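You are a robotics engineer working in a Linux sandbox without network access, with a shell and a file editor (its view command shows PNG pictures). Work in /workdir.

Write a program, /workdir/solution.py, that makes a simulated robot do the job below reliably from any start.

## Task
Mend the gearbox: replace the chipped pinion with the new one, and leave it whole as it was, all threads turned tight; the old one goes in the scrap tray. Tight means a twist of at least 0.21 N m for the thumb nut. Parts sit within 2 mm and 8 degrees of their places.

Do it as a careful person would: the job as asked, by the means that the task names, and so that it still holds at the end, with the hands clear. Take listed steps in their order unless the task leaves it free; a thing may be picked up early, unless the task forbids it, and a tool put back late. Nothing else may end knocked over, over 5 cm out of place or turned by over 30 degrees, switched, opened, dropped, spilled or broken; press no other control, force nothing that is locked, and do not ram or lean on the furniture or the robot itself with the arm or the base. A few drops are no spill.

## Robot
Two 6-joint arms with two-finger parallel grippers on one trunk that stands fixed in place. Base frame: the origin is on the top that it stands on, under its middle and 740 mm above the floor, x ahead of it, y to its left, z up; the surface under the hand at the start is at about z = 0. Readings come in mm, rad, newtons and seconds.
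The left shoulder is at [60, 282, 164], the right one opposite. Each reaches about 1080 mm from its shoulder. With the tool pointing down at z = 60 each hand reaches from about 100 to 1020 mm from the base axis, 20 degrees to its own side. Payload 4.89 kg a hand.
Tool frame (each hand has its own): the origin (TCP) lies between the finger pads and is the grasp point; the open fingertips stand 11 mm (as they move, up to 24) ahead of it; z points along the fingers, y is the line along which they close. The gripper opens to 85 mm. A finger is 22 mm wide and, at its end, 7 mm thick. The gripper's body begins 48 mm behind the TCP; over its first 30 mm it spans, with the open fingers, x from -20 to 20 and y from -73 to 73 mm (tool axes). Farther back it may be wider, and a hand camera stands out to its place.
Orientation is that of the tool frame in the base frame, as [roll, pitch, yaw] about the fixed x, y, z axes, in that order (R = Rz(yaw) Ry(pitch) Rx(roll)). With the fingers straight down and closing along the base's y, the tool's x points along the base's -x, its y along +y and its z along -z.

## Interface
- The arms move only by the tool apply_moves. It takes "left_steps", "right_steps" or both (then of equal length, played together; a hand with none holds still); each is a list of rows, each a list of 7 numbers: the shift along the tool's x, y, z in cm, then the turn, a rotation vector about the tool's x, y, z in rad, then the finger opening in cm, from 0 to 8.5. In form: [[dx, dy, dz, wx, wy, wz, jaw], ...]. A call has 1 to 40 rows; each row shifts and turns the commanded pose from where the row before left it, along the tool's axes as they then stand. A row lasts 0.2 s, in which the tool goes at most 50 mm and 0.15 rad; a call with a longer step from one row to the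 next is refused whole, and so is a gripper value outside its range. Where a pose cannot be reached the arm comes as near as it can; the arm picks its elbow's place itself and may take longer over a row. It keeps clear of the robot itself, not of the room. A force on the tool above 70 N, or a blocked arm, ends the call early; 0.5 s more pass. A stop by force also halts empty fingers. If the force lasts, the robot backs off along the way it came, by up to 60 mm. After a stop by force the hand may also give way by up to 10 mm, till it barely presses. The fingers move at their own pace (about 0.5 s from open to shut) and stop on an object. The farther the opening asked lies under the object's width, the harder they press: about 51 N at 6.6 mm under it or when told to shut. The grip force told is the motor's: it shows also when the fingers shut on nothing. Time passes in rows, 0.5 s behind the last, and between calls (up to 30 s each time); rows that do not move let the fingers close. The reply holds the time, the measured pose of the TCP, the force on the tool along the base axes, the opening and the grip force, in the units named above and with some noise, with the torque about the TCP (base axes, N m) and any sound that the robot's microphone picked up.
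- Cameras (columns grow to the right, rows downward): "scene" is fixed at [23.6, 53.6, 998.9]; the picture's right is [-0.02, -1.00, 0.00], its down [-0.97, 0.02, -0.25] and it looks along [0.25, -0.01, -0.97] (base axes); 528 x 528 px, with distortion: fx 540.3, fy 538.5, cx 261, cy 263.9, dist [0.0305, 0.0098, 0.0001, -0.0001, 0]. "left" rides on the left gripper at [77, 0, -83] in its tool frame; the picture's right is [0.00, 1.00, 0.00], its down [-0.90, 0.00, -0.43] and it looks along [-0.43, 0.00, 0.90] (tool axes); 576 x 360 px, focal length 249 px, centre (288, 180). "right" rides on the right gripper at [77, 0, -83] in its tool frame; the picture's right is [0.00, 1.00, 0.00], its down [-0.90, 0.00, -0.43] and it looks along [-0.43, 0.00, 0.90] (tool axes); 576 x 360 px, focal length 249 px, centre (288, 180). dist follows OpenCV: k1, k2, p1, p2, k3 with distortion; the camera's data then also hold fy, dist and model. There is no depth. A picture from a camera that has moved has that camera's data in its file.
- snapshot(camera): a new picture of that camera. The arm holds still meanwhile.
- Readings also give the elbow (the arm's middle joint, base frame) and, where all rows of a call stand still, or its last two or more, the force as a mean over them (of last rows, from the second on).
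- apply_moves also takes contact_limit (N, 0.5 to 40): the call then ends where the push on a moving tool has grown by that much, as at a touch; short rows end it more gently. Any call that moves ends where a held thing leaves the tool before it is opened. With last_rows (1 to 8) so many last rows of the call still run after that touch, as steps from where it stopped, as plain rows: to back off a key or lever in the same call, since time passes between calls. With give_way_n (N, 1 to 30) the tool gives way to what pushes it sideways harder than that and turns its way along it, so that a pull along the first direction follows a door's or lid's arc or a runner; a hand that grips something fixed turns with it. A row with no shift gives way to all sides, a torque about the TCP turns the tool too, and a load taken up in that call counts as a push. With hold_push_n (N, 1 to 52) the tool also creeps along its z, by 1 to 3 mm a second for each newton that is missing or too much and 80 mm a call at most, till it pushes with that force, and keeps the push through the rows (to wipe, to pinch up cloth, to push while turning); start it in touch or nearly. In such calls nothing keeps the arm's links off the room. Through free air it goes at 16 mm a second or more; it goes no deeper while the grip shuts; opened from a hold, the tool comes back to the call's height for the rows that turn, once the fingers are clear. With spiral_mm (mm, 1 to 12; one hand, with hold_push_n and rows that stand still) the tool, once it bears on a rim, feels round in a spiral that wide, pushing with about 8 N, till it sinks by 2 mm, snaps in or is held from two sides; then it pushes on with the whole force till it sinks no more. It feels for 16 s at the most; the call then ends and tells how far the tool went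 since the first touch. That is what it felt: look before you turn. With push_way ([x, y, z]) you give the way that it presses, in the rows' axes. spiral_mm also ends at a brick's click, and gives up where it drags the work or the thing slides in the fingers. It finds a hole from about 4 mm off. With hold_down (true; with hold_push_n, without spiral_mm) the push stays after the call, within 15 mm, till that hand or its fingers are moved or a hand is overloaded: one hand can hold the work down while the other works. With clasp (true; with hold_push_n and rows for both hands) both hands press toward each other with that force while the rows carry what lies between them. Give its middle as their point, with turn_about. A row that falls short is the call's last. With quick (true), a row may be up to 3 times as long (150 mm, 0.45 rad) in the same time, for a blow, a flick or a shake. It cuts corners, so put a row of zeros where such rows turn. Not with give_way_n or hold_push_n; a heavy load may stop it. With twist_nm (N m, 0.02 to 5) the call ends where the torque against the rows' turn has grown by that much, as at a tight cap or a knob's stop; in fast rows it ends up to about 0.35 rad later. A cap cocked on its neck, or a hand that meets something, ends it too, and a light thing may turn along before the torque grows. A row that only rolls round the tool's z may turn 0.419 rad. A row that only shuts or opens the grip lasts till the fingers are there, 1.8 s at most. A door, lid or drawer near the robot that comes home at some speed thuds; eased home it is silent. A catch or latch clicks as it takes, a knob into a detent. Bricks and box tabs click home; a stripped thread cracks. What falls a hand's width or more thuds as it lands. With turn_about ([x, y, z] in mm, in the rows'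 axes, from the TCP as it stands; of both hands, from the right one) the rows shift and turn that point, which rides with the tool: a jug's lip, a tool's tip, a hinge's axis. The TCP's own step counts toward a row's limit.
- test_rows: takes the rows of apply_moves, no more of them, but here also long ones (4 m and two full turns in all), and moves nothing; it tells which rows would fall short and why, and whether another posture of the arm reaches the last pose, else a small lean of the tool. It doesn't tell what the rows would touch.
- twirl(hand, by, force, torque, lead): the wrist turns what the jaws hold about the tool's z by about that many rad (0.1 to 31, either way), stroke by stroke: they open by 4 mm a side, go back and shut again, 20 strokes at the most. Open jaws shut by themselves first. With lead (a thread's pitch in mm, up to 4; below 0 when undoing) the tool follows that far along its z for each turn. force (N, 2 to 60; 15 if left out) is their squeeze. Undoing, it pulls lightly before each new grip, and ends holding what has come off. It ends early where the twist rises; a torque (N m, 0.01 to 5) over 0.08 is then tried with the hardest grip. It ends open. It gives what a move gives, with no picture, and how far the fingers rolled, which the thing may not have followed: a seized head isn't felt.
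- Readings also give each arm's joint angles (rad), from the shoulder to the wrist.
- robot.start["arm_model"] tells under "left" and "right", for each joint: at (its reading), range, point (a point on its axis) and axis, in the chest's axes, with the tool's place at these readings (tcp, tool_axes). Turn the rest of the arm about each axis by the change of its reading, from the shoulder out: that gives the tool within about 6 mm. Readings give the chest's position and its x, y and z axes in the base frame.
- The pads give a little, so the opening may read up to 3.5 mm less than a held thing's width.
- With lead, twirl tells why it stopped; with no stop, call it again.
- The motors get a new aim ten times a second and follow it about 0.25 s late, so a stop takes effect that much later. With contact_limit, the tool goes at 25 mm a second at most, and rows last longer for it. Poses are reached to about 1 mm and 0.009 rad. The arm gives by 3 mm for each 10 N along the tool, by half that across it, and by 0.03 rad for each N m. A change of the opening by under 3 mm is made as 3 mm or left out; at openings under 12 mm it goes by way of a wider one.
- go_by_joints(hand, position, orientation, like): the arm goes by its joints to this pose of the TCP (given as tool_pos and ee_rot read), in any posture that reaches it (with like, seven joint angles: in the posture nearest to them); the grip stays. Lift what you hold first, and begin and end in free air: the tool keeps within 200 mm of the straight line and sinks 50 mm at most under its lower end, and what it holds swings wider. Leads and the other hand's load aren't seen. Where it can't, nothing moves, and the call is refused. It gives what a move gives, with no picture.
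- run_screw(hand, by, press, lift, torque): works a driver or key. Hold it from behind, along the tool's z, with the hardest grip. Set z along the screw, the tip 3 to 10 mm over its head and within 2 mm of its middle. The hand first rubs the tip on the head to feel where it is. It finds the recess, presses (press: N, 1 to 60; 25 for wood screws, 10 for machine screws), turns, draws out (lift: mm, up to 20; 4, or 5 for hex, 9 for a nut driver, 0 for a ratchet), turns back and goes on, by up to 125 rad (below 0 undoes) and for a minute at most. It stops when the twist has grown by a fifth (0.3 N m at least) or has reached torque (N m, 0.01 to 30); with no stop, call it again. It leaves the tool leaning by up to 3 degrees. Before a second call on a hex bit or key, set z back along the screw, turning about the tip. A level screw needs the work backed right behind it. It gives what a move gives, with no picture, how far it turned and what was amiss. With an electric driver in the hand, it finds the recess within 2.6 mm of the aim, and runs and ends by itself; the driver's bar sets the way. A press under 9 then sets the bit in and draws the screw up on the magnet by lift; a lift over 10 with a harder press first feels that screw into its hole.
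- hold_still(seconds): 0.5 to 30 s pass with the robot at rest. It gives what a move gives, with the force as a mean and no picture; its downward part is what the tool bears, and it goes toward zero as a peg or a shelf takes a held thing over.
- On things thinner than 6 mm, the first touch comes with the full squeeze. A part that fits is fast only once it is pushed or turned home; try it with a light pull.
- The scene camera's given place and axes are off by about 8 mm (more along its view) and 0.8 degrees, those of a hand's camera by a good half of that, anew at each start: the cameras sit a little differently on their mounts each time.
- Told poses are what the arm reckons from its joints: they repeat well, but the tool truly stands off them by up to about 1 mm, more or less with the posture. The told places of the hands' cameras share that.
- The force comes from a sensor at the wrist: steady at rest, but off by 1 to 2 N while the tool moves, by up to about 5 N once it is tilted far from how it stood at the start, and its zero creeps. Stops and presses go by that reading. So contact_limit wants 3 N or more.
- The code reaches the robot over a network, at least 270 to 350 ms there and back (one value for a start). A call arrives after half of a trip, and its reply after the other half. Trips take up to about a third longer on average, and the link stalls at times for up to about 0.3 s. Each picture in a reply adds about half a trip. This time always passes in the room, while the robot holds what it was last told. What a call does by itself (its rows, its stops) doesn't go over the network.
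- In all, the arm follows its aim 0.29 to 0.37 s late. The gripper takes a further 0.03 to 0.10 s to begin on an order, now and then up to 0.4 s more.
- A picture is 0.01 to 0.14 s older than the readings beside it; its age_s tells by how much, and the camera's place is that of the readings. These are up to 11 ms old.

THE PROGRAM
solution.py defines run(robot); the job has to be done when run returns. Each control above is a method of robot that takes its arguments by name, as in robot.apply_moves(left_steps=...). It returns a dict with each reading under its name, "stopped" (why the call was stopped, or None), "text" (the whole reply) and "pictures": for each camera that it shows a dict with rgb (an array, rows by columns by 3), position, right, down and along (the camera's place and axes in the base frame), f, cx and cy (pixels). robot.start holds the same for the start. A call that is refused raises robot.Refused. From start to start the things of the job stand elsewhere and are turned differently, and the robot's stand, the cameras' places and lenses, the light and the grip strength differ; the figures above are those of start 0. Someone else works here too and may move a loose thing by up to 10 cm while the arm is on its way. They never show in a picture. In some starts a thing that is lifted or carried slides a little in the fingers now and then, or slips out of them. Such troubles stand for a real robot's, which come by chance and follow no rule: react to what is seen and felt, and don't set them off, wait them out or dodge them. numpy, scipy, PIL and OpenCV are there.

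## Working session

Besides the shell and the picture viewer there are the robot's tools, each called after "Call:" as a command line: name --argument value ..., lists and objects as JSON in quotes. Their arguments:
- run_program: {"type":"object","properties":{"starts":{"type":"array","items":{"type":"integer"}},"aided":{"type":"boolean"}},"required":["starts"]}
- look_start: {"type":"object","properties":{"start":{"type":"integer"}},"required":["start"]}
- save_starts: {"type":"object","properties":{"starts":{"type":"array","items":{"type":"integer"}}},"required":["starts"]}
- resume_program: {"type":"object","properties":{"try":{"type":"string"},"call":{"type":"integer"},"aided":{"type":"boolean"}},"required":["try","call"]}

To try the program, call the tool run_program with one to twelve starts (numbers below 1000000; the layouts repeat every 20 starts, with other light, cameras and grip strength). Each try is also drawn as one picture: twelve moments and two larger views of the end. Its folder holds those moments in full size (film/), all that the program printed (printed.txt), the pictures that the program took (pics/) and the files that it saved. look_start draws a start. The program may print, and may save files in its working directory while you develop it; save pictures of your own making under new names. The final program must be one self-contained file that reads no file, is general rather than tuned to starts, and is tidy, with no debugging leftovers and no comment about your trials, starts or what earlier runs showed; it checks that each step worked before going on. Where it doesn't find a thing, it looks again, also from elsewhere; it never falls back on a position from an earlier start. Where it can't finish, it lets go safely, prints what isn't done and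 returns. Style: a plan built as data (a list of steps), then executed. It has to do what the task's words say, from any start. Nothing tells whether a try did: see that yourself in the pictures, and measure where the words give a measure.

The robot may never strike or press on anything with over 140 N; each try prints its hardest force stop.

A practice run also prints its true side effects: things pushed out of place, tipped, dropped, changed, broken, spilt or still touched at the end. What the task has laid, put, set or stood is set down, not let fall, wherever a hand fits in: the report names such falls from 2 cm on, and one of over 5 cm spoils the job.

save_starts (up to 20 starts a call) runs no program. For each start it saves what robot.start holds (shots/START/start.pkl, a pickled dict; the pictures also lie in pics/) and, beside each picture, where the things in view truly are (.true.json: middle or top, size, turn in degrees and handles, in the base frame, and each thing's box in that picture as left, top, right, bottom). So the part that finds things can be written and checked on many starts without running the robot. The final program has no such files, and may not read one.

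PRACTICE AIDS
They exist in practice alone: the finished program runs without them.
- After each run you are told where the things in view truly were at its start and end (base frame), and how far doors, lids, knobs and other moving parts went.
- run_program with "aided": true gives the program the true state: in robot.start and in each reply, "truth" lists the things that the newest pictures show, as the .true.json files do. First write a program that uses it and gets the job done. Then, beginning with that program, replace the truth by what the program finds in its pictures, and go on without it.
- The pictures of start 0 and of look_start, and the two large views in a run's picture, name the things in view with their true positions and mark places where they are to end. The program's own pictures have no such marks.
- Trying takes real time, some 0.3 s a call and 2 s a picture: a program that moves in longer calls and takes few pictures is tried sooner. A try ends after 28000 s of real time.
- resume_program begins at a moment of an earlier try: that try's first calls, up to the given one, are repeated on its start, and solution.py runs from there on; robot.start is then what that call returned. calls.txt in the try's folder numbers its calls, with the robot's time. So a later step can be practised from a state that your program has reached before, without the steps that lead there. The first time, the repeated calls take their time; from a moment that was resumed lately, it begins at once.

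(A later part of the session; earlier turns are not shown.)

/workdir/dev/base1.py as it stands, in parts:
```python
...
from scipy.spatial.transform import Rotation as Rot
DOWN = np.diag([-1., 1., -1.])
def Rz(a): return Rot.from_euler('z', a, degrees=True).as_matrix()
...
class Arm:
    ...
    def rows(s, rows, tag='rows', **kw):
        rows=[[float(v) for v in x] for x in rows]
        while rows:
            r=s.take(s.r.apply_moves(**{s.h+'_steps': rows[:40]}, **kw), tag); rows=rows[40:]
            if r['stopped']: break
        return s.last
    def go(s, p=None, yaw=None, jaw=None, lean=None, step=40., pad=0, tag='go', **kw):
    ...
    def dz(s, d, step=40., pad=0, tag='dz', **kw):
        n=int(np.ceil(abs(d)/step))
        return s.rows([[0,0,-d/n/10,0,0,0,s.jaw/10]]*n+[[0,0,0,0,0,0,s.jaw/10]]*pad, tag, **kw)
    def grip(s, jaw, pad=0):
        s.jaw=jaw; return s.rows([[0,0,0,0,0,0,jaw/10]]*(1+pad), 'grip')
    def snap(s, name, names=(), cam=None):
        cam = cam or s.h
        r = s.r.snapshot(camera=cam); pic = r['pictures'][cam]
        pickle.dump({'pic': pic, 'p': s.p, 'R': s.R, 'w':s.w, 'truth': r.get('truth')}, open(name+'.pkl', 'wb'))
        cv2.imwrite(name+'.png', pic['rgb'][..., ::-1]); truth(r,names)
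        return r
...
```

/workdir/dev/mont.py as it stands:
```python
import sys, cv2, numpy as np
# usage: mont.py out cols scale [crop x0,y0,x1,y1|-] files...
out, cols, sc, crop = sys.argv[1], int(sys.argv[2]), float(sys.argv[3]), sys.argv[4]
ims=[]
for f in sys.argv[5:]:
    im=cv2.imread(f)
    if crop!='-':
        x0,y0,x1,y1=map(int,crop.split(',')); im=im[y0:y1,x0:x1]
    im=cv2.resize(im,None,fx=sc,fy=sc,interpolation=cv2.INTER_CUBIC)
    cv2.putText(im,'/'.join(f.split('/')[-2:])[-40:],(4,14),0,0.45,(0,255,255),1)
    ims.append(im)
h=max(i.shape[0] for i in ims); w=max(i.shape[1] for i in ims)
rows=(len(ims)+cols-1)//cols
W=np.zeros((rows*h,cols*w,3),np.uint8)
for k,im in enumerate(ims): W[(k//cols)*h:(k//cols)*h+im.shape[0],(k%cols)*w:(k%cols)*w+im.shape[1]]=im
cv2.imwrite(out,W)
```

```bash
cd /workdir/runs; sed -n '19,75p' 008_start3/printed.txt | cut -c1-140 | sed 's/lean \[[^]]*\] //'; for s in 0 3 4 6; do echo; grep -A1 "^ pull" 008_start$s/printed.txt | grep -v '^--' | sed 's/.*p \(\[[^]]*\]\).*F \(\[[^]]*\]\).*/\2/' | tr '\n' ' ' | cut -c1-900; done
```

```text
grip       t49.5 p [299.9, 120.0, 113.4] yaw 0.2 F [0.   0.11 0.21] T [0.0, 0.02, 0.0] w 42.0 g 39.4
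pull       t51.9 p [299.9, 119.8, 115.9] yaw 0.2 F [ 0.23 -0.25 -2.09] T [-0.01, 0.06, -0.01] w 42.0 g 39.0
             TRUE sun gear [300.0, 120.0, 52.0] yaw -90.0 tilt 0 [9.0, 95.0]
             TRUE pin spider [309.0, 120.0, 54.0] yaw -90.0 tilt 0 [44.0, 64.0]
pull       t54.3 p [299.7, 120.0, 119.9] yaw 0.2 F [ 0.63 -0.17 -2.15] T [0.0, -0.02, -0.01] w 42.0 g 38.5
             TRUE sun gear [300.0, 120.0, 56.0] yaw -90.0 tilt 0 [13.0, 99.0]
             TRUE pin spider [309.0, 120.0, 54.0] yaw -90.0 tilt 0 [44.0, 64.0]
pull       t56.8 p [299.6, 120.0, 123.9] yaw 0.2 F [ 0.11 -0.06 -2.4 ] T [-0.03, 0.0, -0.01] w 42.0 g 39.0
             TRUE sun gear [300.0, 120.0, 60.0] yaw -90.0 tilt 0 [17.0, 103.0]
             TRUE pin spider [309.0, 120.0, 54.0] yaw -90.0 tilt 0 [44.0, 64.0]
pull       t59.2 p [300.5, 119.8, 126.9] yaw 0.2 F [-0.16  0.05 -2.33] T [-0.03, -0.01, -0.01] w 42.0 g 38.8
             TRUE sun gear [300.0, 120.0, 63.0] yaw -90.0 tilt 0 [20.0, 106.0]
             TRUE pin spider [309.0, 120.0, 54.0] yaw -90.0 tilt 0 [44.0, 64.0]
pull       t61.7 p [300.3, 120.2, 129.3] yaw 0.2 F [ 0.4  -0.45 -6.39] T [0.06, -0.02, -0.01] w 42.0 g 38.8
             TRUE sun gear [300.0, 120.0, 65.0] yaw -90.0 tilt 0 [22.0, 108.0]
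             TRUE pin spider [309.0, 120.0, 56.0] yaw -90.0 tilt 0 [46.0, 66.0]
pull       t64.1 p [300.3, 120.3, 135.1] yaw 0.2 F [ 0.07 -0.14 -1.36] T [0.03, 0.03, 0.0] w 42.0 g 38.8
            ['heard: pop']
             TRUE sun gear [300.0, 120.0, 49.0] yaw -91.0 tilt 0 [6.0, 92.0]
             TRUE pin spider [309.0, 120.0, 54.0] yaw -90.0 tilt 0 [44.0, 64.0]
go         t65.8 p [300.0, 120.4, 140.0] yaw 0.2 F [ 0.2 -0.5 -0.8] T [0.05, 0.02, 0.0] w 42.0 g 38.6
             TRUE sun gear [300.0, 120.0, 49.0] yaw -91.0 tilt 0 [6.0, 92.0]
             TRUE drive knob [300.0, 120.0, 121.0] yaw -90.0 tilt 0 [107.0, 135.0]
go         t68.9 p [330.2, 309.0, 139.2] yaw 0.2 F [-0.1 -0.6 -0.5] T [0.08, -0.02, 0.0] w 42.0 g 39.2
go         t71.1 p [329.8, 311.0, 39.1] yaw -0.3 F [-0.2 -0.3  0. ] T [0.04, -0.01, 0.0] w 42.0 g 39.1
set        t73.5 p [330.3, 310.8, 33.0] yaw -0.3 F [0.1 0.  0.3] T [-0.03, 0.0, 0.0] w 42.0 g 39.0
            ["stopped in row 6 (left hand): the force on the tool changed by as much as was asked; the commanded pose now lies on the row's 
grip       t74.9 p [330.3, 310.8, 33.0] yaw -0.3 F [ 0.04 -0.13  0.26] T [0.05, 0.0, 0.0] w 55.6 g 0.0
go         t76.2 p [329.7, 310.1, 73.2] yaw -0.3 F [ 0.4 -0.1 -0.7] T [0.01, 0.05, -0.01] w 55.6 g 0.0
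             TRUE drive knob [330.0, 311.0, 14.0] yaw -91.0 tilt 0 [0.0, 28.0]
go         t78.1 p [329.8, 310.1, 140.1] yaw -0.3 F [-0.3 -0.2 -0.5] T [0.01, -0.04, -0.01] w 55.6 g 0.0
go         t79.7 p [300.5, 214.6, 140.4] yaw 0.3 F [ 0.2 -0.1 -0.6] T [0.01, 0.04, 0.0] w 55.6 g 0.1
go         t80.9 p [300.4, 214.7, 139.2] yaw 0.3 F [ 0.2  0.  -0.2] T [0.01, 0.04, 0.0] w 55.6 g 0.1
go         t86.1 p [300.2, 214.6, 139.9] yaw -160.8 F [ 0.2  0.1 -0.8] T [0.0, 0.04, 0.0] w 43.6 g 0.1
go         t87.3 p [300.3, 215.4, 118.3] yaw -160.7 F [ 0.  -0.6 -0.2] T [0.08, -0.01, 0.0] w 43.6 g 0.1
go         t88.6 p [300.3, 215.1, 104.1] yaw -160.7 F [-0.2 -0.1  0. ] T [0.01, -0.03, 0.0] w 43.6 g 0.1
grip       t91.1 p [300.3, 215.1, 104.3] yaw -160.7 F [-0.11 -0.15  0.68] T [-0.28, -0.15, 0.05] w 29.2 g 39.1
grip       t92.7 p [300.3, 215.1, 104.2] yaw -160.7 F [-0.15 -0.34  0.89] T [-0.27, -0.08, 0.06] w 29.2 g 38.7
stroke0    t96.6 p [300.3, 215.1, 104.9] yaw 127.8 F [-1.3 -0.1  3.6] T [0.02, -0.04, -0.03] w 29.2 g 38.4
 pull      t98.6 p [300.3, 215.1, 104.9] yaw 127.5 F [ 1.62 -0.87 -8.77] T [-0.02, -0.07, 0.03] w 29.2 g 38.4
5.028
dz         t99.8 p [300.3, 215.1, 104.9] yaw 127.5 F [-0.9  0.4 -0.8] T [0.01, 0.02, 0.0] w 29.2 g 38.7
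return     t105.0 p [300.6, 215.3, 105.0] yaw -160.4 F [ 0.1 -0.9 -0.4] T [0.27, 0.03, -0.02] w 30.0 g 39.2
stroke1    t108.4 p [300.2, 215.0, 106.0] yaw 127.6 F [-1.2  0.3  2.3] T [0.02, -0.26, -0.03] w 30.0 g 38.6
 pull      t110.4 p [300.2, 215.0, 106.0] yaw 127.5 F [ 1.03 -1.07 -9.62] T [0.05, -0.23, 0.03] w 30.0 g 38.7
10.056
dz         t111.6 p [300.2, 214.9, 106.0] yaw 127.4 F [-2.  -0.3 -1.4] T [0.08, -0.19, 0.0] w 30.0 g 38.7
return     t116.8 p [300.5, 215.4, 106.0] yaw -160.6 F [ 3.4  0.3 -0.4] T [0.18, -0.08, 0.01] w 29.2 g 39.0
stroke2    t120.2 p [300.5, 214.8, 107.0] yaw 127.6 F [0.1 1.3 3. ] T [-0.06, 0.03, -0.02] w 29.2 g 39.4
 pull      t122.2 p [300.5, 214.8, 107.0] yaw 127.4 F [ 1.72 -0.37 -9.42] T [-0.11, -0.06, 0.03] w 29.2 g 38.8
15.084
dz         t123.3 p [300.5, 214.8, 107.0] yaw 127.3 F [ 0.1  0.1 -4. ] T [-0.01, 0.03, -0.02] w 29.2 g 38.8
return     t128.6 p [300.6, 215.3, 107.3] yaw -160.7 F [-0.5  0.5  0. ] T [-0.05, -0.05, 0.01] w 29.6 g 39.3
stroke3    t132.0 p [300.5, 214.8, 108.5] yaw 127.5 F [-0.4  0.6  2.3] T [0.01, 0.05, -0.03] w 29.6 g 39.5
 pull      t133.9 p [300.5, 214.8, 108.5] yaw 127.4 F [ 1.44 -0.58 -9.16] T [0.01, -0.04, 0.04] w 29.6 g 38.9
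20.112
dz         t135.1 p [300.5, 214.8, 108.5] yaw 127.4 F [-0.9  0.2 -1. ] T [-0.01, 0.04, 0.03] w 29.6 g 38.8

[ 1.07 -0.87 -6.18] 5.028 [ 1.49 -4.69 -5.9 ] 10.056 [ 1.63 -4.48 -6.25] 15.084 [ 2.3  -4.65 -9.08] 20.112 [ 1.86 -4.78 -6.03] 25.139999999999997 [ 1.49 -5.14 -6.73] 30.167999999999996 [ 0.14 -0.37 -0.44] 35.196 [ 0.74 -1.01 -6.14] 5.028 [ 1.27 -1.48 -9.34] 10.056 [ 1.58 -1.27 -9.31] 15.084 [ 1.75 -1.6  -9.28] 20.112 [ 1.38 -1.41 -8.98] 25.139999999999997 [ 1.7  -1.17 -9.23] 30.167999999999996 [ 0.66 -0.36 -0.85] 35.196 

[ 1.62 -0.87 -8.77] 5.028 [ 1.03 -1.07 -9.62] 10.056 [ 1.72 -0.37 -9.42] 15.084 [ 1.44 -0.58 -9.16] 20.112 [ 1.73 -0.62 -9.77] 25.139999999999997 [ 1.75 -0.8  -9.5 ] 30.167999999999996 [-0.28  0.18 -0.91] 35.196 [ 1.04 -0.47 -8.67] 5.028 [ 1.2  -1.06 -8.73] 10.056 [ 0.84  2.43 -7.62] 15.084 [ 0.47  3.18 -4.84] 20.112 [ 1.06 -0.56 -8.77] 25.139999999999997 [ 1.24 -0.13 -6.25] 30.167999999999996 [-0.31  0.16 -0.94] 35.196 

[ 3.28 -5.02 -6.06] 5.028 [ 3.49 -4.19 -6.97] 10.056 [ 1.36 -0.46 -6.32] 15.084 [ 2.31 -1.   -9.37] 20.112 [ 1.65 -0.79 -8.9 ] 25.139999999999997 [ 2.52 -1.43 -8.83] 30.167999999999996 [ 0.48  0.02 -0.57] 35.196 [ 2.95  3.02 -3.7 ] 5.028 [ 3.56  3.34 -4.69] 10.056 [ 4.17  3.1  -7.45] 15.084 [ 1.85 -0.86 -9.47] 20.112 [ 1.68 -0.79 -9.07] 25.139999999999997 [ 2.68 -1.3  -8.56] 30.167999999999996 [ 0.3  -0.19 -0.73] 35.196 

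[ 1.24 -0.43 -5.72] 5.028 [ 0.92 -0.22 -5.66] 10.056 [ 0.91 -0.17 -6.28] 15.084 [ 1.47 -0.43 -8.82] 20.112 [ 1.97 -0.36 -9.16] 25.139999999999997 [ 1.45 -0.41 -9.11] 30.167999999999996 [-0.05  0.02 -0.23] 35.196 [ 1.31 -0.83 -8.14] 5.028 [ 1.41 -0.66 -8.44] 10.056 [ 1.2  -0.73 -8.66] 15.084 [ 0.18  0.01 -6.02] 20.112 [ 2.31 -5.32 -8.16] 25.139999999999997 [ 0.81 -0.78 -8.85] 30.167999999999996 [-0.2   0.05 -0.48] 35.196 
```

```bash
cd /workdir/runs/008_start3; python3 /workdir/dev/mont.py /tmp/a.png 2 2.4 100,20,480,340 open0.png open1.png open2.png open3.png
```

```text
(no output)
```

View /tmp/a.png

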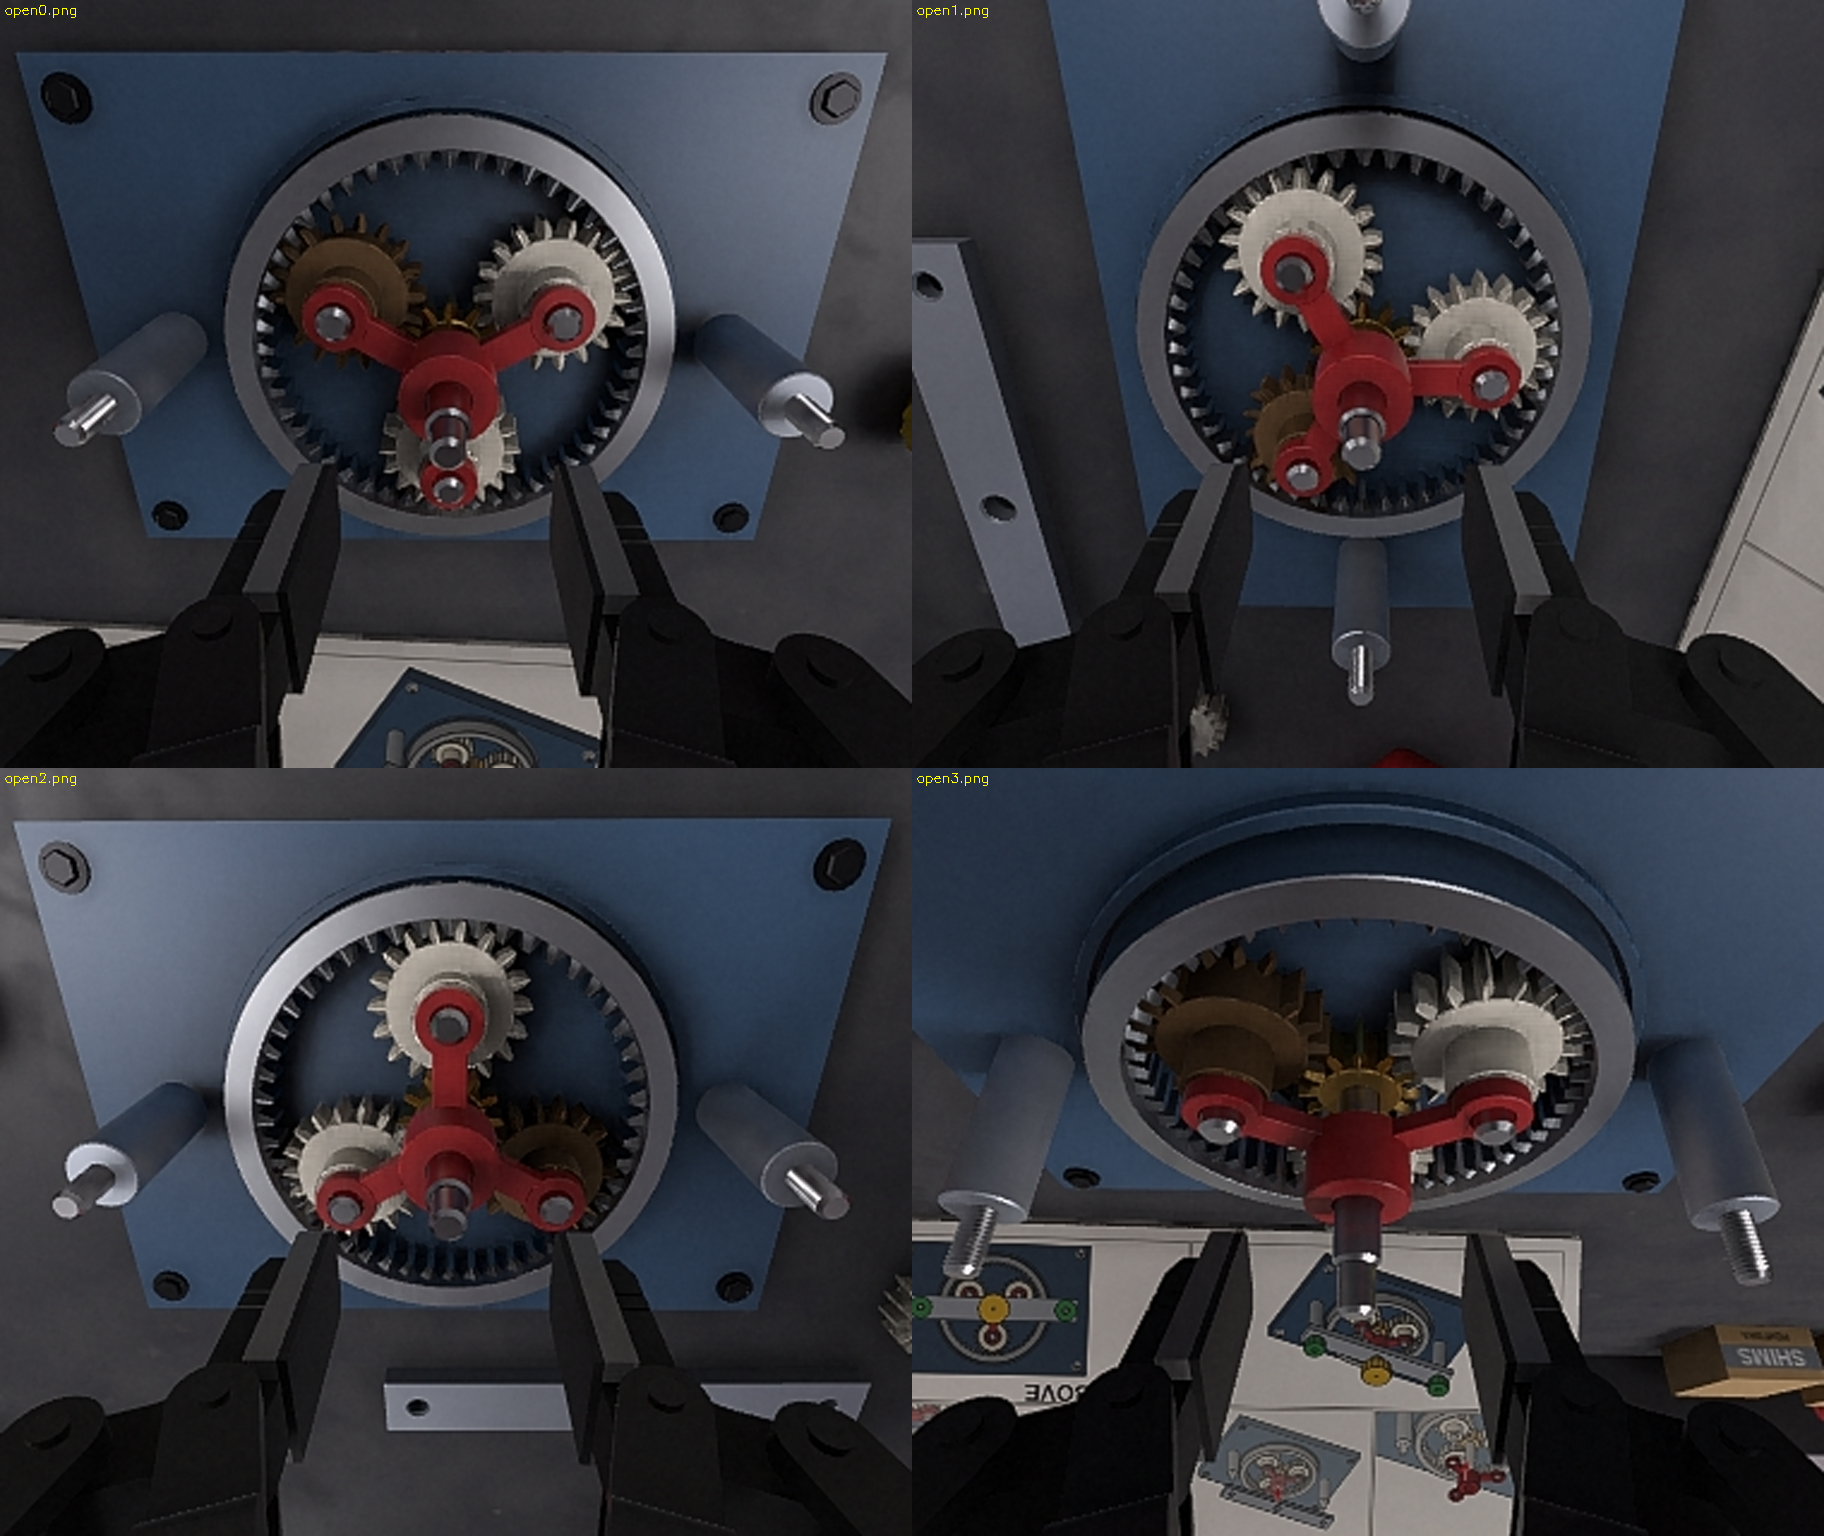

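```bash
cd /workdir && python3 - <<'EOF'
s=open('dev/base1.py').read()
s=s.replace("DOWN = np","_log=open('log.txt','w',buffering=1)\n_print=print\ndef print(*a,**k): _print(*a,**k,file=_log)\nDOWN = np",1)
open('dev/base1.py','w').write(s)
EOF
cat > dev/e7.py <<'EOF'
def run(robot):
    a = Arm(robot, 'left')
    G = np.array([300.,120,0])
    def pick(name,xy,z,yaw,w,zc=140,extra=12):
        a.go([a.p[0],a.p[1],zc]); a.go([xy[0],xy[1],zc],yaw,jaw=w+extra); a.go([xy[0],xy[1],z+30]); a.snap(name+'_look'); a.go([xy[0],xy[1],z],pad=1); a.snap(name+'_pre'); a.grip(w-8); a.grip(w-8,2); a.snap(name+'_grip')
    def place(name,xy,z,yaw,w,zc=140):
        a.go([a.p[0],a.p[1],zc],step=20); a.snap(name+'_up',[name[:3],'sun']); a.go([xy[0],xy[1],zc],yaw,step=25); a.go([xy[0],xy[1],z+6],step=20); a.snap(name+'_low')
        a.dz(-12,step=2,contact_limit=3,tag='set'); a.grip(w+14); a.go([xy[0],xy[1],z+40]); a.snap(name+'_set',[name[:3]])
    a.go(G+[0,0,140],0)
    pick('spider',G,75,0,24)
    for i in range(3): a.dz(5,step=1.5,pad=2,tag='pull')
    place('spider',[330,520],31,0,24)
    a.go([330,520,140]); a.go(G+[0,0,140],0); a.snap('bare0')
    P=G+[-18.75,-32.48,0]
    pick('chipped',P,56,60,20)
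    for i in range(4): a.dz(5,step=1.5,pad=2,tag='pull')
    place('chipped',[336,-195],44,0,20)
    a.go([336,-195,140]); a.go(P+[0,0,140],60); a.snap('gap0'); a.go(P+[0,0,100],60); a.snap('gap1'); a.go(P+[0,0,140]); a.go(P+[0,0,130]+Rz(60)@[60,0,0],60); a.snap('gap2')
    a.go([206,-92,130],-7); a.snap('newtop0');  a.go([256,-92,100],-7); a.snap('newtop1')
    pick('new',[206,-92],40,-7,20)
    a.go([206,-92,140],step=20); a.go(P+[0,0,140],60,step=25); a.go(P+[0,0,100],60,step=20); a.go(P+[0,0,100],60,pad=1); a.snap('new_over',['pinion'])
    a.dz(-50,step=2,contact_limit=4,tag='insert'); a.snap('new_in',['pinion','sun','ring'])
EOF
cat dev/base1.py dev/e7.py > solution.py
```

```text
(no output)
```

Call:
resume_program --try "008_start3" --call 172 --aided true

```text
start 3: the program ran to its end; ended at 452 s after 75 calls; force stops 0; side effects: planet is still touched; picture: runs/009_start3/film.png
truly, at the start (base frame, mm): ring gear middle [300.0, 120.0, 25.0], turned -90.0 degrees; sun gear middle [300.0, 120.0, 49.0], turned -90.0 degrees; pinion middle [206.0, -92.0, 14.0], turned 23.0 degrees; pinion middle [338.0, 120.0, 30.0], turned 10.0 degrees; pinion middle [281.0, 152.0, 30.0], turned 130.0 degrees; pin spider middle [309.0, 120.0, 54.0], turned -90.0 degrees; bearing bridge middle [300.0, 120.0, 71.0], turned -90.0 degrees; thumb nut middle [300.0, 215.0, 87.0], turned -90.0 degrees; thumb nut middle [300.0, 25.0, 87.0], turned -90.0 degrees; drive knob middle [300.0, 120.0, 94.0], turned -90.0 degrees; chipped pinion middle [281.0, 87.0, 30.0], turned -110.0 degrees; scrap tray top [336.0, -195.0, 4.0], turned -39.0 degrees; gearbox leaflet middle [552.0, 24.0, 133.0], turned -93.0 degrees; circlip carton middle [710.0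, -210.0, 30.0], turned -86.0 degrees; scrap tray middle [336.0, -195.0, 15.0], turned -39.0 degrees; grease carton middle [710.0, -325.0, 26.0], turned -91.0 degrees
truly, at the end (base frame, mm): ring gear middle [300.0, 120.0, 25.0], turned -90.0 degrees; sun gear middle [300.0, 120.0, 49.0], turned -90.0 degrees; pinion middle [281.0, 87.0, 30.0], turned 88.0 degrees; pinion middle [338.0, 120.0, 30.0], turned 10.0 degrees; pinion middle [281.0, 152.0, 30.0], turned 130.0 degrees; bearing bridge middle [149.0, 41.0, 5.0], turned -90.0 degrees; thumb nut middle [330.0, 379.0, 11.0], turned -2.0 degrees; thumb nut middle [331.0, 439.0, 11.0], turned 23.0 degrees; drive knob middle [330.0, 311.0, 14.0], turned -91.0 degrees; chipped pinion middle [346.0, -195.0, 18.0], turned 170.0 degrees; scrap tray top [332.0, -191.0, 4.0], turned -39.0 degrees; gearbox leaflet middle [552.0, 24.0, 133.0], turned -93.0 degrees; scrap tray middle [332.0, -191.0, 15.0], turned -39.0 degrees
```

```bash
cd /workdir/runs/009*; grep -v "^go " log.txt | sed 's/lean \[[^]]*\] //' | cut -c1-140; tail -1 calls.txt
```

```text
grip       t353.3 p [300.0, 119.9, 75.3] yaw -0.1 F [-0.11  0.16  0.43] T [0.02, 0.03, 0.01] w 27.9 g 39.8
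grip       t354.9 p [300.0, 119.9, 75.3] yaw -0.1 F [-0.01  0.05  0.27] T [0.03, 0.01, 0.01] w 27.9 g 40.2
pull       t357.5 p [300.0, 120.1, 79.3] yaw -0.1 F [-0.27  0.06 -0.58] T [0.0, -0.04, 0.01] w 27.9 g 39.6
pull       t359.7 p [299.9, 120.1, 84.4] yaw -0.1 F [-0.31  0.13 -0.91] T [0.01, -0.02, 0.02] w 27.9 g 39.7
pull       t361.9 p [300.4, 120.0, 89.4] yaw -0.1 F [-0.04  0.26 -1.08] T [-0.03, 0.05, 0.0] w 27.9 g 40.1
             TRUE sun gear [300.0, 120.0, 49.0] yaw -91.0 tilt 0 [6.0, 92.0]
             TRUE pin spider [309.0, 120.0, 119.0] yaw -90.0 tilt 0 [109.0, 129.0]
set        t372.9 p [330.3, 520.2, 31.2] yaw -0.1 F [0.  0.2 0.6] T [0.04, -0.01, 0.0] w 27.9 g 39.8
            ["stopped in row 5 (left hand): the force on the tool changed by as much as was asked; the commanded pose now lies on the row's 
grip       t374.3 p [330.3, 520.2, 31.2] yaw -0.1 F [-0.08  0.17  0.19] T [0.01, -0.02, 0.02] w 37.6 g 0.0
             TRUE pin spider [340.0, 520.0, 10.0] yaw -90.0 tilt 0 [0.0, 20.0]
grip       t390.0 p [281.4, 87.5, 56.3] yaw 60.1 F [-0.31  0.3   0.36] T [-0.07, -0.05, 0.02] w 21.6 g 34.7
grip       t391.6 p [281.4, 87.5, 56.3] yaw 60.1 F [-0.33  0.24  0.37] T [-0.02, -0.04, 0.01] w 21.6 g 34.5
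pull       t394.3 p [281.3, 87.4, 60.5] yaw 60.1 F [-0.31  0.15 -0.57] T [-0.06, 0.02, 0.01] w 21.6 g 34.6
pull       t396.5 p [281.5, 87.2, 65.2] yaw 60.1 F [-0.26  0.23 -0.58] T [-0.02, -0.08, 0.0] w 21.6 g 34.0
pull       t398.7 p [281.7, 87.5, 70.1] yaw 60.1 F [-0.81 -0.04 -1.28] T [-0.03, 0.0, 0.0] w 21.6 g 34.3
pull       t400.9 p [281.7, 87.4, 74.8] yaw 60.1 F [ 0.09  0.25 -0.9 ] T [-0.01, 0.0, 0.01] w 21.6 g 34.7
             TRUE sun gear [300.0, 120.0, 49.0] yaw -91.0 tilt 0 [6.0, 92.0]
             TRUE chipped pinion [282.0, 88.0, 114.0] yaw -110.0 tilt 1 [100.0, 128.0]
set        t410.9 p [336.9, -194.8, 44.1] yaw -0.1 F [0.1 0.3 1. ] T [-0.04, -0.01, 0.02] w 21.6 g 34.7
            ["stopped in row 5 (left hand): the force on the tool changed by as much as was asked; the commanded pose now lies on the row's 
grip       t412.7 p [336.8, -194.8, 44.1] yaw -0.1 F [-0.2   0.37  0.66] T [-0.04, -0.04, 0.01] w 34.5 g 0.0
             TRUE chipped pinion [346.0, -195.0, 18.0] yaw 170.0 tilt 0 [4.0, 32.0]
grip       t436.2 p [206.4, -92.4, 40.6] yaw -7.2 F [-0.47  0.21  0.2 ] T [0.04, -0.11, 0.02] w 21.2 g 34.0
grip       t437.8 p [206.4, -92.4, 40.6] yaw -7.2 F [-0.47  0.2   0.18] T [0.0, -0.08, 0.02] w 21.2 g 34.1
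             TRUE pinion [281.0, 88.0, 73.0] yaw 89.0 tilt 0 [59.0, 87.0]
             TRUE pinion [338.0, 120.0, 30.0] yaw 10.0 tilt 0 [16.0, 44.0]
             TRUE pinion [281.0, 152.0, 30.0] yaw 130.0 tilt 0 [16.0, 44.0]
             TRUE chipped pinion [346.0, -195.0, 18.0] yaw 170.0 tilt 0 [4.0, 32.0]
insert     t451.9 p [281.7, 87.5, 56.1] yaw 59.7 F [-0.1  0.2  1.4] T [0.0, -0.02, 0.02] w 21.2 g 33.8
            ["stopped in row 24 (left hand): the force on the tool changed by as much as was asked; the commanded pose now lies on the row's
             TRUE ring gear [300.0, 120.0, 25.0] yaw -90.0 tilt 0 [16.0, 34.0]
             TRUE sun gear [300.0, 120.0, 49.0] yaw -90.0 tilt 0 [6.0, 92.0]
             TRUE pinion [281.0, 87.0, 30.0] yaw 88.0 tilt 0 [16.0, 44.0]
             TRUE pinion [338.0, 120.0, 30.0] yaw 10.0 tilt 0 [16.0, 44.0]
             TRUE pinion [281.0, 152.0, 30.0] yaw 130.0 tilt 0 [16.0, 44.0]
             TRUE bearing bridge [149.0, 41.0, 5.0] yaw -90.0 tilt 0 [0.0, 10.0]
             TRUE chipped pinion [346.0, -195.0, 18.0] yaw 170.0 tilt 0 [4.0, 32.0]
247 452.1 s snapshot
```

```bash
cd /workdir/runs/009_start3; python3 /workdir/dev/mont.py /tmp/a.png 4 2 168,90,408,330 chipped_grip.png chipped_up.png chipped_low.png chipped_set.png gap0.png gap1.png gap2.png newtop1.png new_pre.png new_grip.png new_over.png new_in.png; grep -n -B8 -A6 "set        t410" log.txt | sed 's/lean \[[^]]*\] //' | cut -c1-140
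```

```text
30-pull       t396.5 p [281.5, 87.2, 65.2] yaw 60.1 F [-0.26  0.23 -0.58] T [-0.02, -0.08, 0.0] w 21.6 g 34.0
31-pull       t398.7 p [281.7, 87.5, 70.1] yaw 60.1 F [-0.81 -0.04 -1.28] T [-0.03, 0.0, 0.0] w 21.6 g 34.3
32-pull       t400.9 p [281.7, 87.4, 74.8] yaw 60.1 F [ 0.09  0.25 -0.9 ] T [-0.01, 0.0, 0.01] w 21.6 g 34.7
33-go         t402.7 p [281.6, 87.6, 140.4] yaw 60.1 F [ 0.  -0.2 -1. ] T [0.03, 0.0, 0.0] w 21.6 g 34.5
34-             TRUE sun gear [300.0, 120.0, 49.0] yaw -91.0 tilt 0 [6.0, 92.0]
35-             TRUE chipped pinion [282.0, 88.0, 114.0] yaw -110.0 tilt 1 [100.0, 128.0]
36-go         t406.5 p [336.2, -195.5, 141.2] yaw 0.3 F [-0.1  0.9 -0.4] T [-0.11, 0.0, 0.02] w 21.6 g 35.2
37-go         t408.5 p [336.5, -195.0, 49.5] yaw -0.1 F [-0.3  0.1  0.1] T [0.0, -0.04, 0.02] w 21.6 g 34.7
38:set        t410.9 p [336.9, -194.8, 44.1] yaw -0.1 F [0.1 0.3 1. ] T [-0.04, -0.01, 0.02] w 21.6 g 34.7
39-            ["stopped in row 5 (left hand): the force on the tool changed by as much as was asked; the commanded pose now lies on the row
40-grip       t412.7 p [336.8, -194.8, 44.1] yaw -0.1 F [-0.2   0.37  0.66] T [-0.04, -0.04, 0.01] w 34.5 g 0.0
41-go         t413.9 p [335.1, -194.4, 84.7] yaw -0.1 F [-0.4  0.4 -0.7] T [-0.03, -0.04, 0.01] w 34.5 g 0.1
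42-             TRUE chipped pinion [346.0, -195.0, 18.0] yaw 170.0 tilt 0 [4.0, 32.0]
43-go         t415.7 p [336.4, -195.6, 140.1] yaw -0.1 F [-0.1  0.  -0.4] T [0.02, -0.01, 0.0] w 34.5 g 0.1
44-go         t418.2 p [280.7, 86.7, 139.2] yaw 60.3 F [-0.1  0.1 -0.4] T [0.01, -0.02, 0.01] w 34.5 g 0.0
```

View /tmp/a.png

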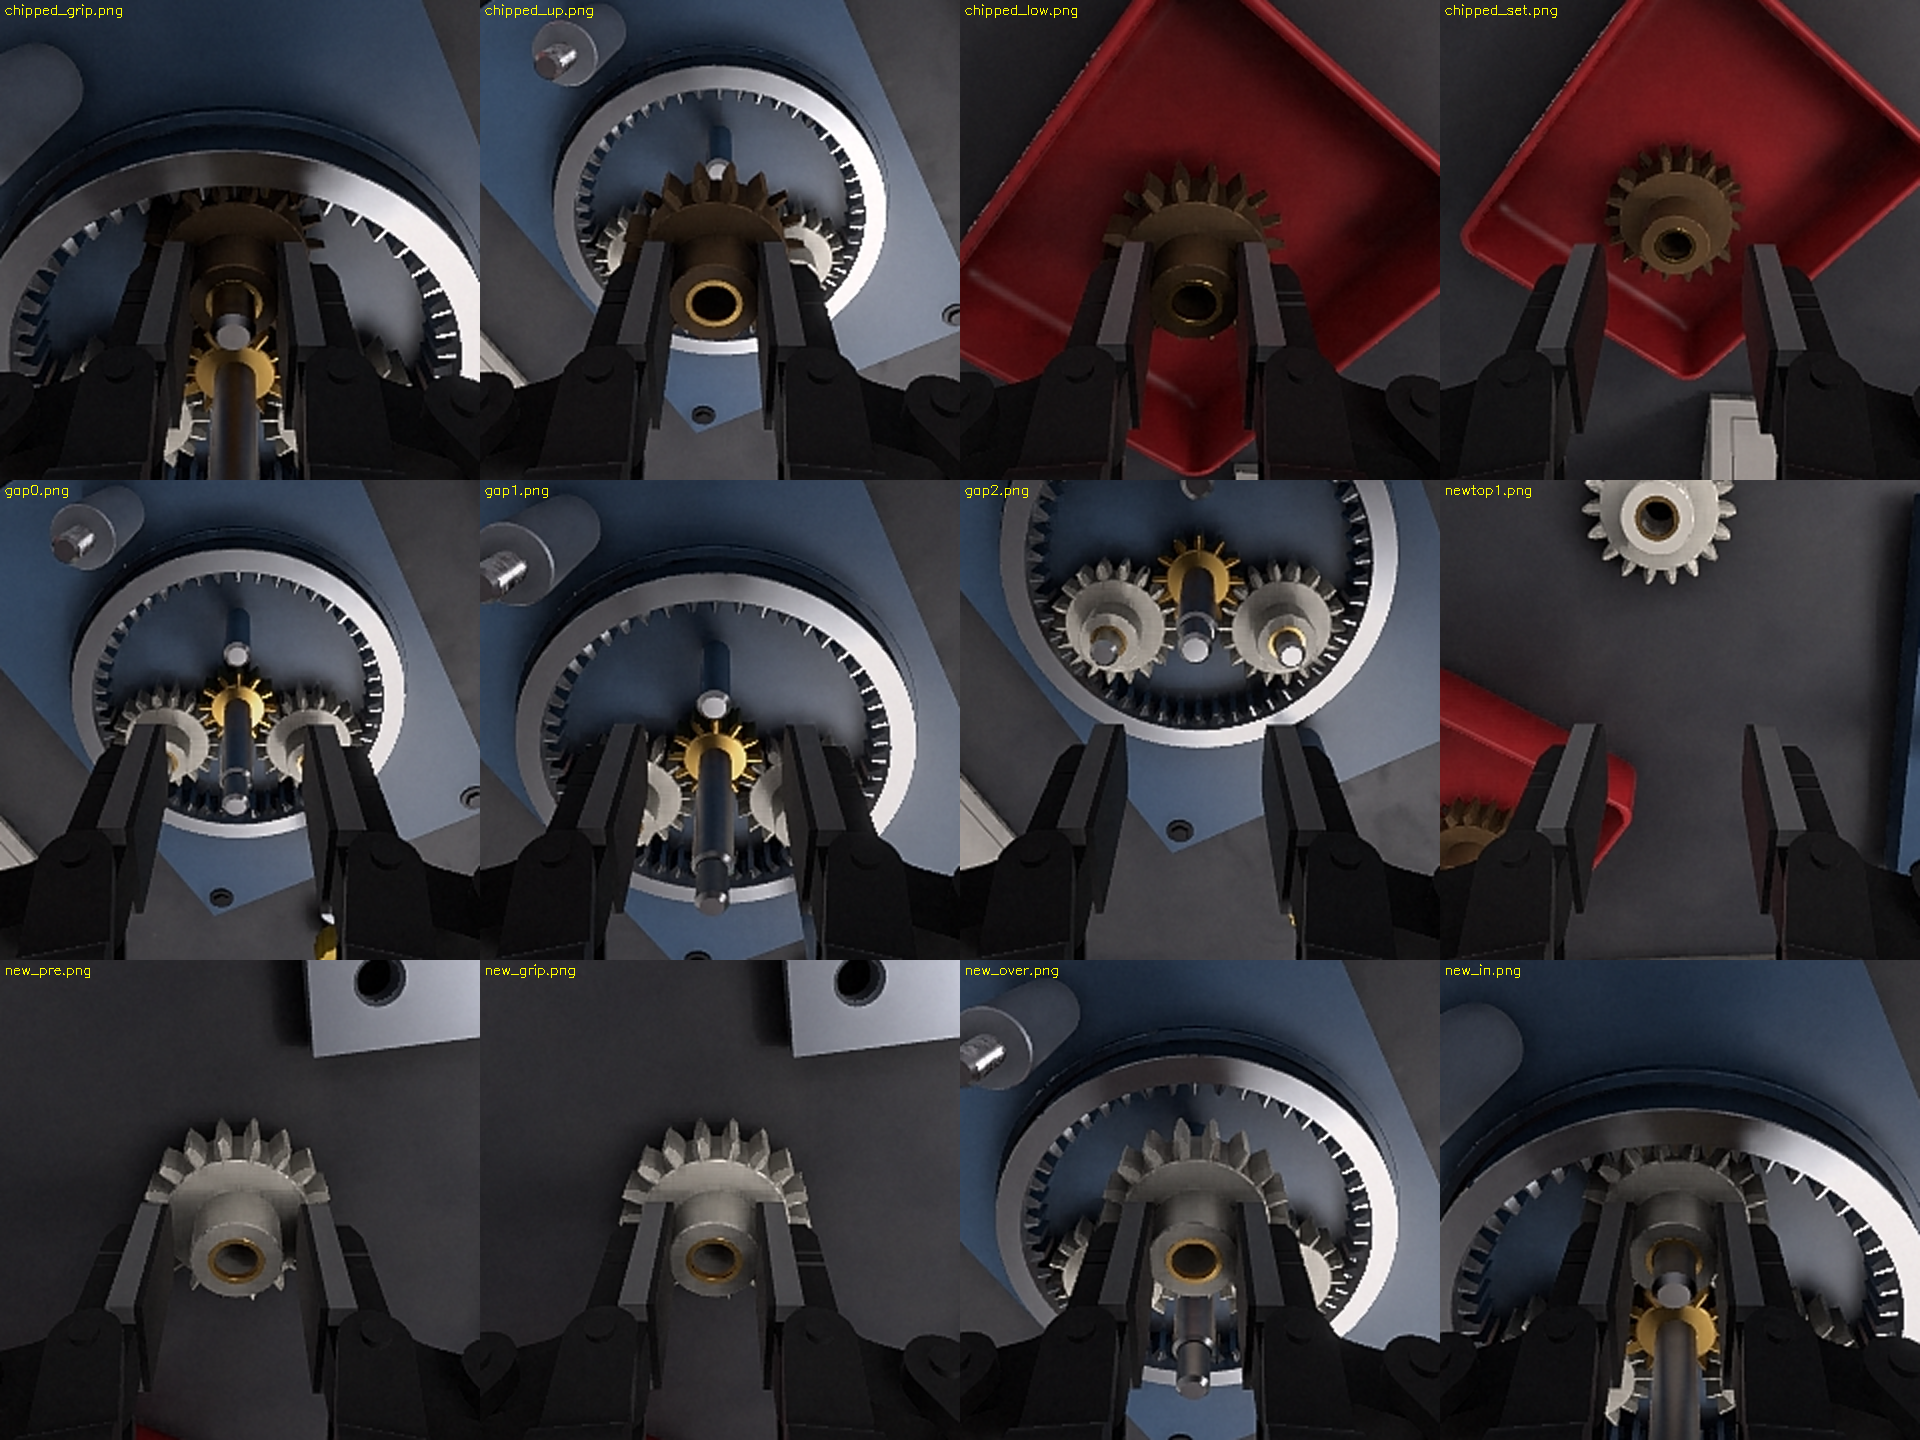

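```bash
cd /workdir/runs/009_start3; python3 -c "
import pickle
for n in ['chipped_up','chipped_low','chipped_set','gap0','newtop0','newtop1','new_pre','new_in']:
    d=pickle.load(open(n+'.pkl','rb'))
    print(n,[(t['name'],t.get('centre',t.get('top')),t['yaw']) for t in d['truth'] if 'tray' in t['name'] or 'chip' in t['name']])
"
cat > /workdir/dev/e8.py <<'EOF'
def run(robot):
    a = Arm(robot, 'left')
    G = np.array([300.,120,0])
    def pick(name,xy,z,yaw,w,zc=140,extra=12):
        a.go([a.p[0],a.p[1],zc]); a.go([xy[0],xy[1],zc],yaw,jaw=w+extra); a.go([xy[0],xy[1],z+30]); a.snap(name+'_look'); a.go([xy[0],xy[1],z],pad=1); a.snap(name+'_pre'); a.grip(w-8); a.snap(name+'_grip')
        a.go([a.p[0],a.p[1],zc],step=20)
    def over(name,xy,z,yaw):
        a.go([xy[0],xy[1],140],yaw,step=25); a.go([xy[0],xy[1],z],yaw,step=20); a.go([xy[0],xy[1],z],yaw,pad=1); a.snap(name+'_over',[name[:3]])
    a.grip(34)
    pick('spider2',[330.3,520.2],31,0,28)
    over('spider2',G,128,0)
    a.dz(-60,step=2,contact_limit=4,tag='insert'); a.snap('spider2_in',['spider'])
    a.grip(42)
    pick('bridge2',[149.7,40.6],23.5,-90,30)
    over('bridge2',G,120,-90)
    a.dz(-40,step=2,contact_limit=6,tag='insert'); a.snap('bridge2_in',['bridge'])
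    a.grip(44)
    pick('nutA2',[330,379.5],28,0,30)
    a.go(G+[0,95,140],0,step=25)
    y0=165-np.degrees(a.j[0])
    over('nutA2',G+[0,95,0],122,y0)
    a.dz(-20,step=1,contact_limit=3,tag='insert'); a.snap('nutA2_in',['nut'])
    a.dz(-1,pad=2)
    Z=[0,0,0,0,0,0]
    for k in range(4):
        a.rows([[0,0,0,0,0,0.419,2.2]]*3+[Z+[2.2]]*2,'turn'); a.snap('nt%d'%k,['nut'])
    a.dz(4,step=1.2,pad=2,tag='pull')
    a.snap('nutA2_pull',['nut'])
EOF
cd /workdir; cat dev/base1.py dev/e8.py > solution.py
```

```text
chipped_up [('chipped pinion', [282.0, 88.0, 114.0], -110.0), ('scrap tray', [336.0, -195.0, 4.0], -39.0), ('scrap tray', [336.0, -195.0, 15.0], -39.0)]
chipped_low [('chipped pinion', [337.0, -195.0, 24.0], -170.0), ('scrap tray', [336.0, -195.0, 4.0], -39.0), ('scrap tray', [336.0, -195.0, 15.0], -39.0)]
chipped_set [('chipped pinion', [346.0, -195.0, 18.0], 170.0), ('scrap tray', [332.0, -191.0, 4.0], -39.0), ('scrap tray', [332.0, -191.0, 15.0], -39.0)]
gap0 [('chipped pinion', [346.0, -195.0, 18.0], 170.0), ('scrap tray', [332.0, -191.0, 4.0], -39.0), ('scrap tray', [332.0, -191.0, 15.0], -39.0)]
newtop0 [('chipped pinion', [346.0, -195.0, 18.0], 170.0), ('scrap tray', [332.0, -191.0, 4.0], -39.0), ('scrap tray', [332.0, -191.0, 15.0], -39.0)]
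newtop1 [('chipped pinion', [346.0, -195.0, 18.0], 170.0), ('scrap tray', [332.0, -191.0, 4.0], -39.0), ('scrap tray', [332.0, -191.0, 15.0], -39.0)]
new_pre [('chipped pinion', [346.0, -195.0, 18.0], 170.0), ('scrap tray', [332.0, -191.0, 4.0], -39.0), ('scrap tray', [332.0, -191.0, 15.0], -39.0)]
new_in [('chipped pinion', [346.0, -195.0, 18.0], 170.0), ('scrap tray', [332.0, -191.0, 4.0], -39.0), ('scrap tray', [332.0, -191.0, 15.0], -39.0)]
```

Call:
resume_program --try "009_start3" --call 247 --aided true

```text
start 3: the program ran to its end; ended at 551 s after 60 calls; force stops 0; side effects: none; picture: runs/010_start3/film.png
truly, at the start (base frame, mm): ring gear middle [300.0, 120.0, 25.0], turned -90.0 degrees; sun gear middle [300.0, 120.0, 49.0], turned -90.0 degrees; pinion middle [206.0, -92.0, 14.0], turned 23.0 degrees; pinion middle [338.0, 120.0, 30.0], turned 10.0 degrees; pinion middle [281.0, 152.0, 30.0], turned 130.0 degrees; pin spider middle [309.0, 120.0, 54.0], turned -90.0 degrees; bearing bridge middle [300.0, 120.0, 71.0], turned -90.0 degrees; thumb nut middle [300.0, 215.0, 87.0], turned -90.0 degrees; thumb nut middle [300.0, 25.0, 87.0], turned -90.0 degrees; drive knob middle [300.0, 120.0, 94.0], turned -90.0 degrees; chipped pinion middle [281.0, 87.0, 30.0], turned -110.0 degrees; scrap tray top [336.0, -195.0, 4.0], turned -39.0 degrees; gearbox leaflet middle [552.0, 24.0, 133.0], turned -93.0 degrees; circlip carton middle [710.0, -210.0, 30.0], turned -86.0 degrees; scrap tray middle [336.0, -195.0, 15.0], turned -39.0 degrees; grease carton middle [710.0, -325.0, 26.0], turned -91.0 degrees
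truly, at the end (base frame, mm): ring gear middle [300.0, 120.0, 25.0], turned -90.0 degrees; sun gear middle [300.0, 120.0, 49.0], turned -90.0 degrees; pinion middle [281.0, 87.0, 30.0], turned 88.0 degrees; pinion middle [338.0, 120.0, 30.0], turned 10.0 degrees; pinion middle [281.0, 152.0, 30.0], turned 130.0 degrees; pin spider middle [310.0, 120.0, 54.0], turned -90.0 degrees; bearing bridge middle [300.0, 120.0, 71.0], turned -90.0 degrees; thumb nut middle [391.0, 386.0, 11.0], turned 0.0 degrees; drive knob middle [330.0, 311.0, 14.0], turned -91.0 degrees; chipped pinion middle [346.0, -195.0, 18.0], turned 170.0 degrees; scrap tray top [332.0, -191.0, 4.0], turned -39.0 degrees; gearbox leaflet middle [552.0, 24.0, 133.0], turned -93.0 degrees; scrap tray middle [332.0, -191.0, 15.0], turned -39.0 degrees
```

```bash
cd /workdir/runs/010*; grep -v "^go " log.txt | sed 's/lean \[[^]]*\] //' | cut -c1-140; tail -1 calls.txt
```

```text
grip       t453.7 p [281.6, 87.4, 56.4] yaw 59.7 F [-0.1   0.32  0.56] T [-0.06, 0.0, 0.02] w 34.1 g 0.1
grip       t464.6 p [329.8, 520.2, 30.9] yaw 0.0 F [-0.29 -0.03  0.44] T [0.0, -0.01, 0.02] w 27.9 g 39.2
             TRUE pin spider [310.0, 119.0, 107.0] yaw -90.0 tilt 0 [97.0, 117.0]
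insert     t481.3 p [300.1, 119.7, 75.0] yaw -0.0 F [0.2 0.2 0.1] T [0.06, 0.03, 0.0] w 27.9 g 39.0
            ["stopped in row 29 (left hand): the force on the tool changed by as much as was asked; the commanded pose now lies on the row's
             TRUE pin spider [310.0, 120.0, 54.0] yaw -90.0 tilt 0 [44.0, 64.0]
grip       t483.1 p [300.0, 119.7, 75.0] yaw -0.0 F [-0.06  0.01  0.  ] T [0.02, 0.0, 0.02] w 41.6 g 0.0
grip       t493.8 p [150.2, 40.5, 23.7] yaw -89.7 F [-0.59  0.22  0.76] T [0.03, -0.09, -0.01] w 30.0 g 39.3
             TRUE bearing bridge [301.0, 120.0, 101.0] yaw -90.0 tilt 0 [96.0, 107.0]
insert     t506.3 p [300.3, 119.5, 89.8] yaw -90.2 F [-0.3 -0.1 -1.4] T [0.04, -0.05, 0.02] w 30.0 g 40.2
            ["stopped in row 18 (left hand): the force on the tool changed by as much as was asked; the commanded pose now lies on the row's
             TRUE bearing bridge [300.0, 120.0, 71.0] yaw -90.0 tilt 0 [66.0, 76.0]
grip       t508.1 p [300.4, 119.5, 89.6] yaw -90.2 F [-0.08 -0.17  0.25] T [0.08, -0.07, 0.02] w 44.9 g 0.0
grip       t518.1 p [330.5, 379.4, 27.8] yaw -0.0 F [-0.27 -0.31  0.27] T [0.08, -0.01, 0.03] w 21.6 g 0.0
             TRUE thumb nut [391.0, 386.0, 11.0] yaw 0.0 tilt 0 [0.0, 21.0]
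             TRUE thumb nut [331.0, 439.0, 11.0] yaw 23.0 tilt 0 [0.0, 21.0]
insert     t535.9 p [300.0, 215.1, 101.9] yaw 149.4 F [-0.2 -0.6  0.4] T [0.12, -0.02, 0.03] w 21.6 g 0.0
             TRUE thumb nut [391.0, 386.0, 11.0] yaw 0.0 tilt 0 [0.0, 21.0]
             TRUE thumb nut [331.0, 439.0, 11.0] yaw 23.0 tilt 0 [0.0, 21.0]
dz         t538.0 p [300.0, 215.1, 101.0] yaw 149.4 F [-0.3  -0.46  0.31] T [0.1, -0.05, 0.02] w 21.6 g 0.1
turn       t539.9 p [300.0, 215.1, 101.0] yaw 77.4 F [-0.24 -0.29  0.62] T [0.08, 0.01, 0.04] w 21.6 g 0.1
             TRUE thumb nut [391.0, 386.0, 11.0] yaw 0.0 tilt 0 [0.0, 21.0]
             TRUE thumb nut [331.0, 439.0, 11.0] yaw 23.0 tilt 0 [0.0, 21.0]
turn       t542.4 p [299.9, 215.1, 100.9] yaw 5.1 F [-0.1  -0.14  0.39] T [0.06, 0.01, 0.01] w 21.6 g 0.1
             TRUE thumb nut [391.0, 386.0, 11.0] yaw 0.0 tilt 0 [0.0, 21.0]
             TRUE thumb nut [331.0, 439.0, 11.0] yaw 23.0 tilt 0 [0.0, 21.0]
turn       t544.9 p [300.0, 215.0, 100.8] yaw -66.8 F [ 0.   -0.36  0.44] T [0.1, 0.01, 0.02] w 21.6 g 0.1
             TRUE thumb nut [391.0, 386.0, 11.0] yaw 0.0 tilt 0 [0.0, 21.0]
             TRUE thumb nut [331.0, 439.0, 11.0] yaw 23.0 tilt 0 [0.0, 21.0]
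turn       t547.3 p [299.9, 214.9, 100.6] yaw -138.8 F [-0.17 -0.38  0.44] T [0.04, -0.05, 0.04] w 21.6 g 0.0
             TRUE thumb nut [391.0, 386.0, 11.0] yaw 0.0 tilt 0 [0.0, 21.0]
             TRUE thumb nut [331.0, 439.0, 11.0] yaw 23.0 tilt 0 [0.0, 21.0]
pull       t550.0 p [299.9, 215.1, 104.6] yaw -138.8 F [-0.23 -0.34 -0.14] T [0.06, -0.02, 0.02] w 21.6 g 0.0
             TRUE thumb nut [391.0, 386.0, 11.0] yaw 0.0 tilt 0 [0.0, 21.0]
             TRUE thumb nut [331.0, 439.0, 11.0] yaw 23.0 tilt 0 [0.0, 21.0]
307 550.3 s snapshot
```

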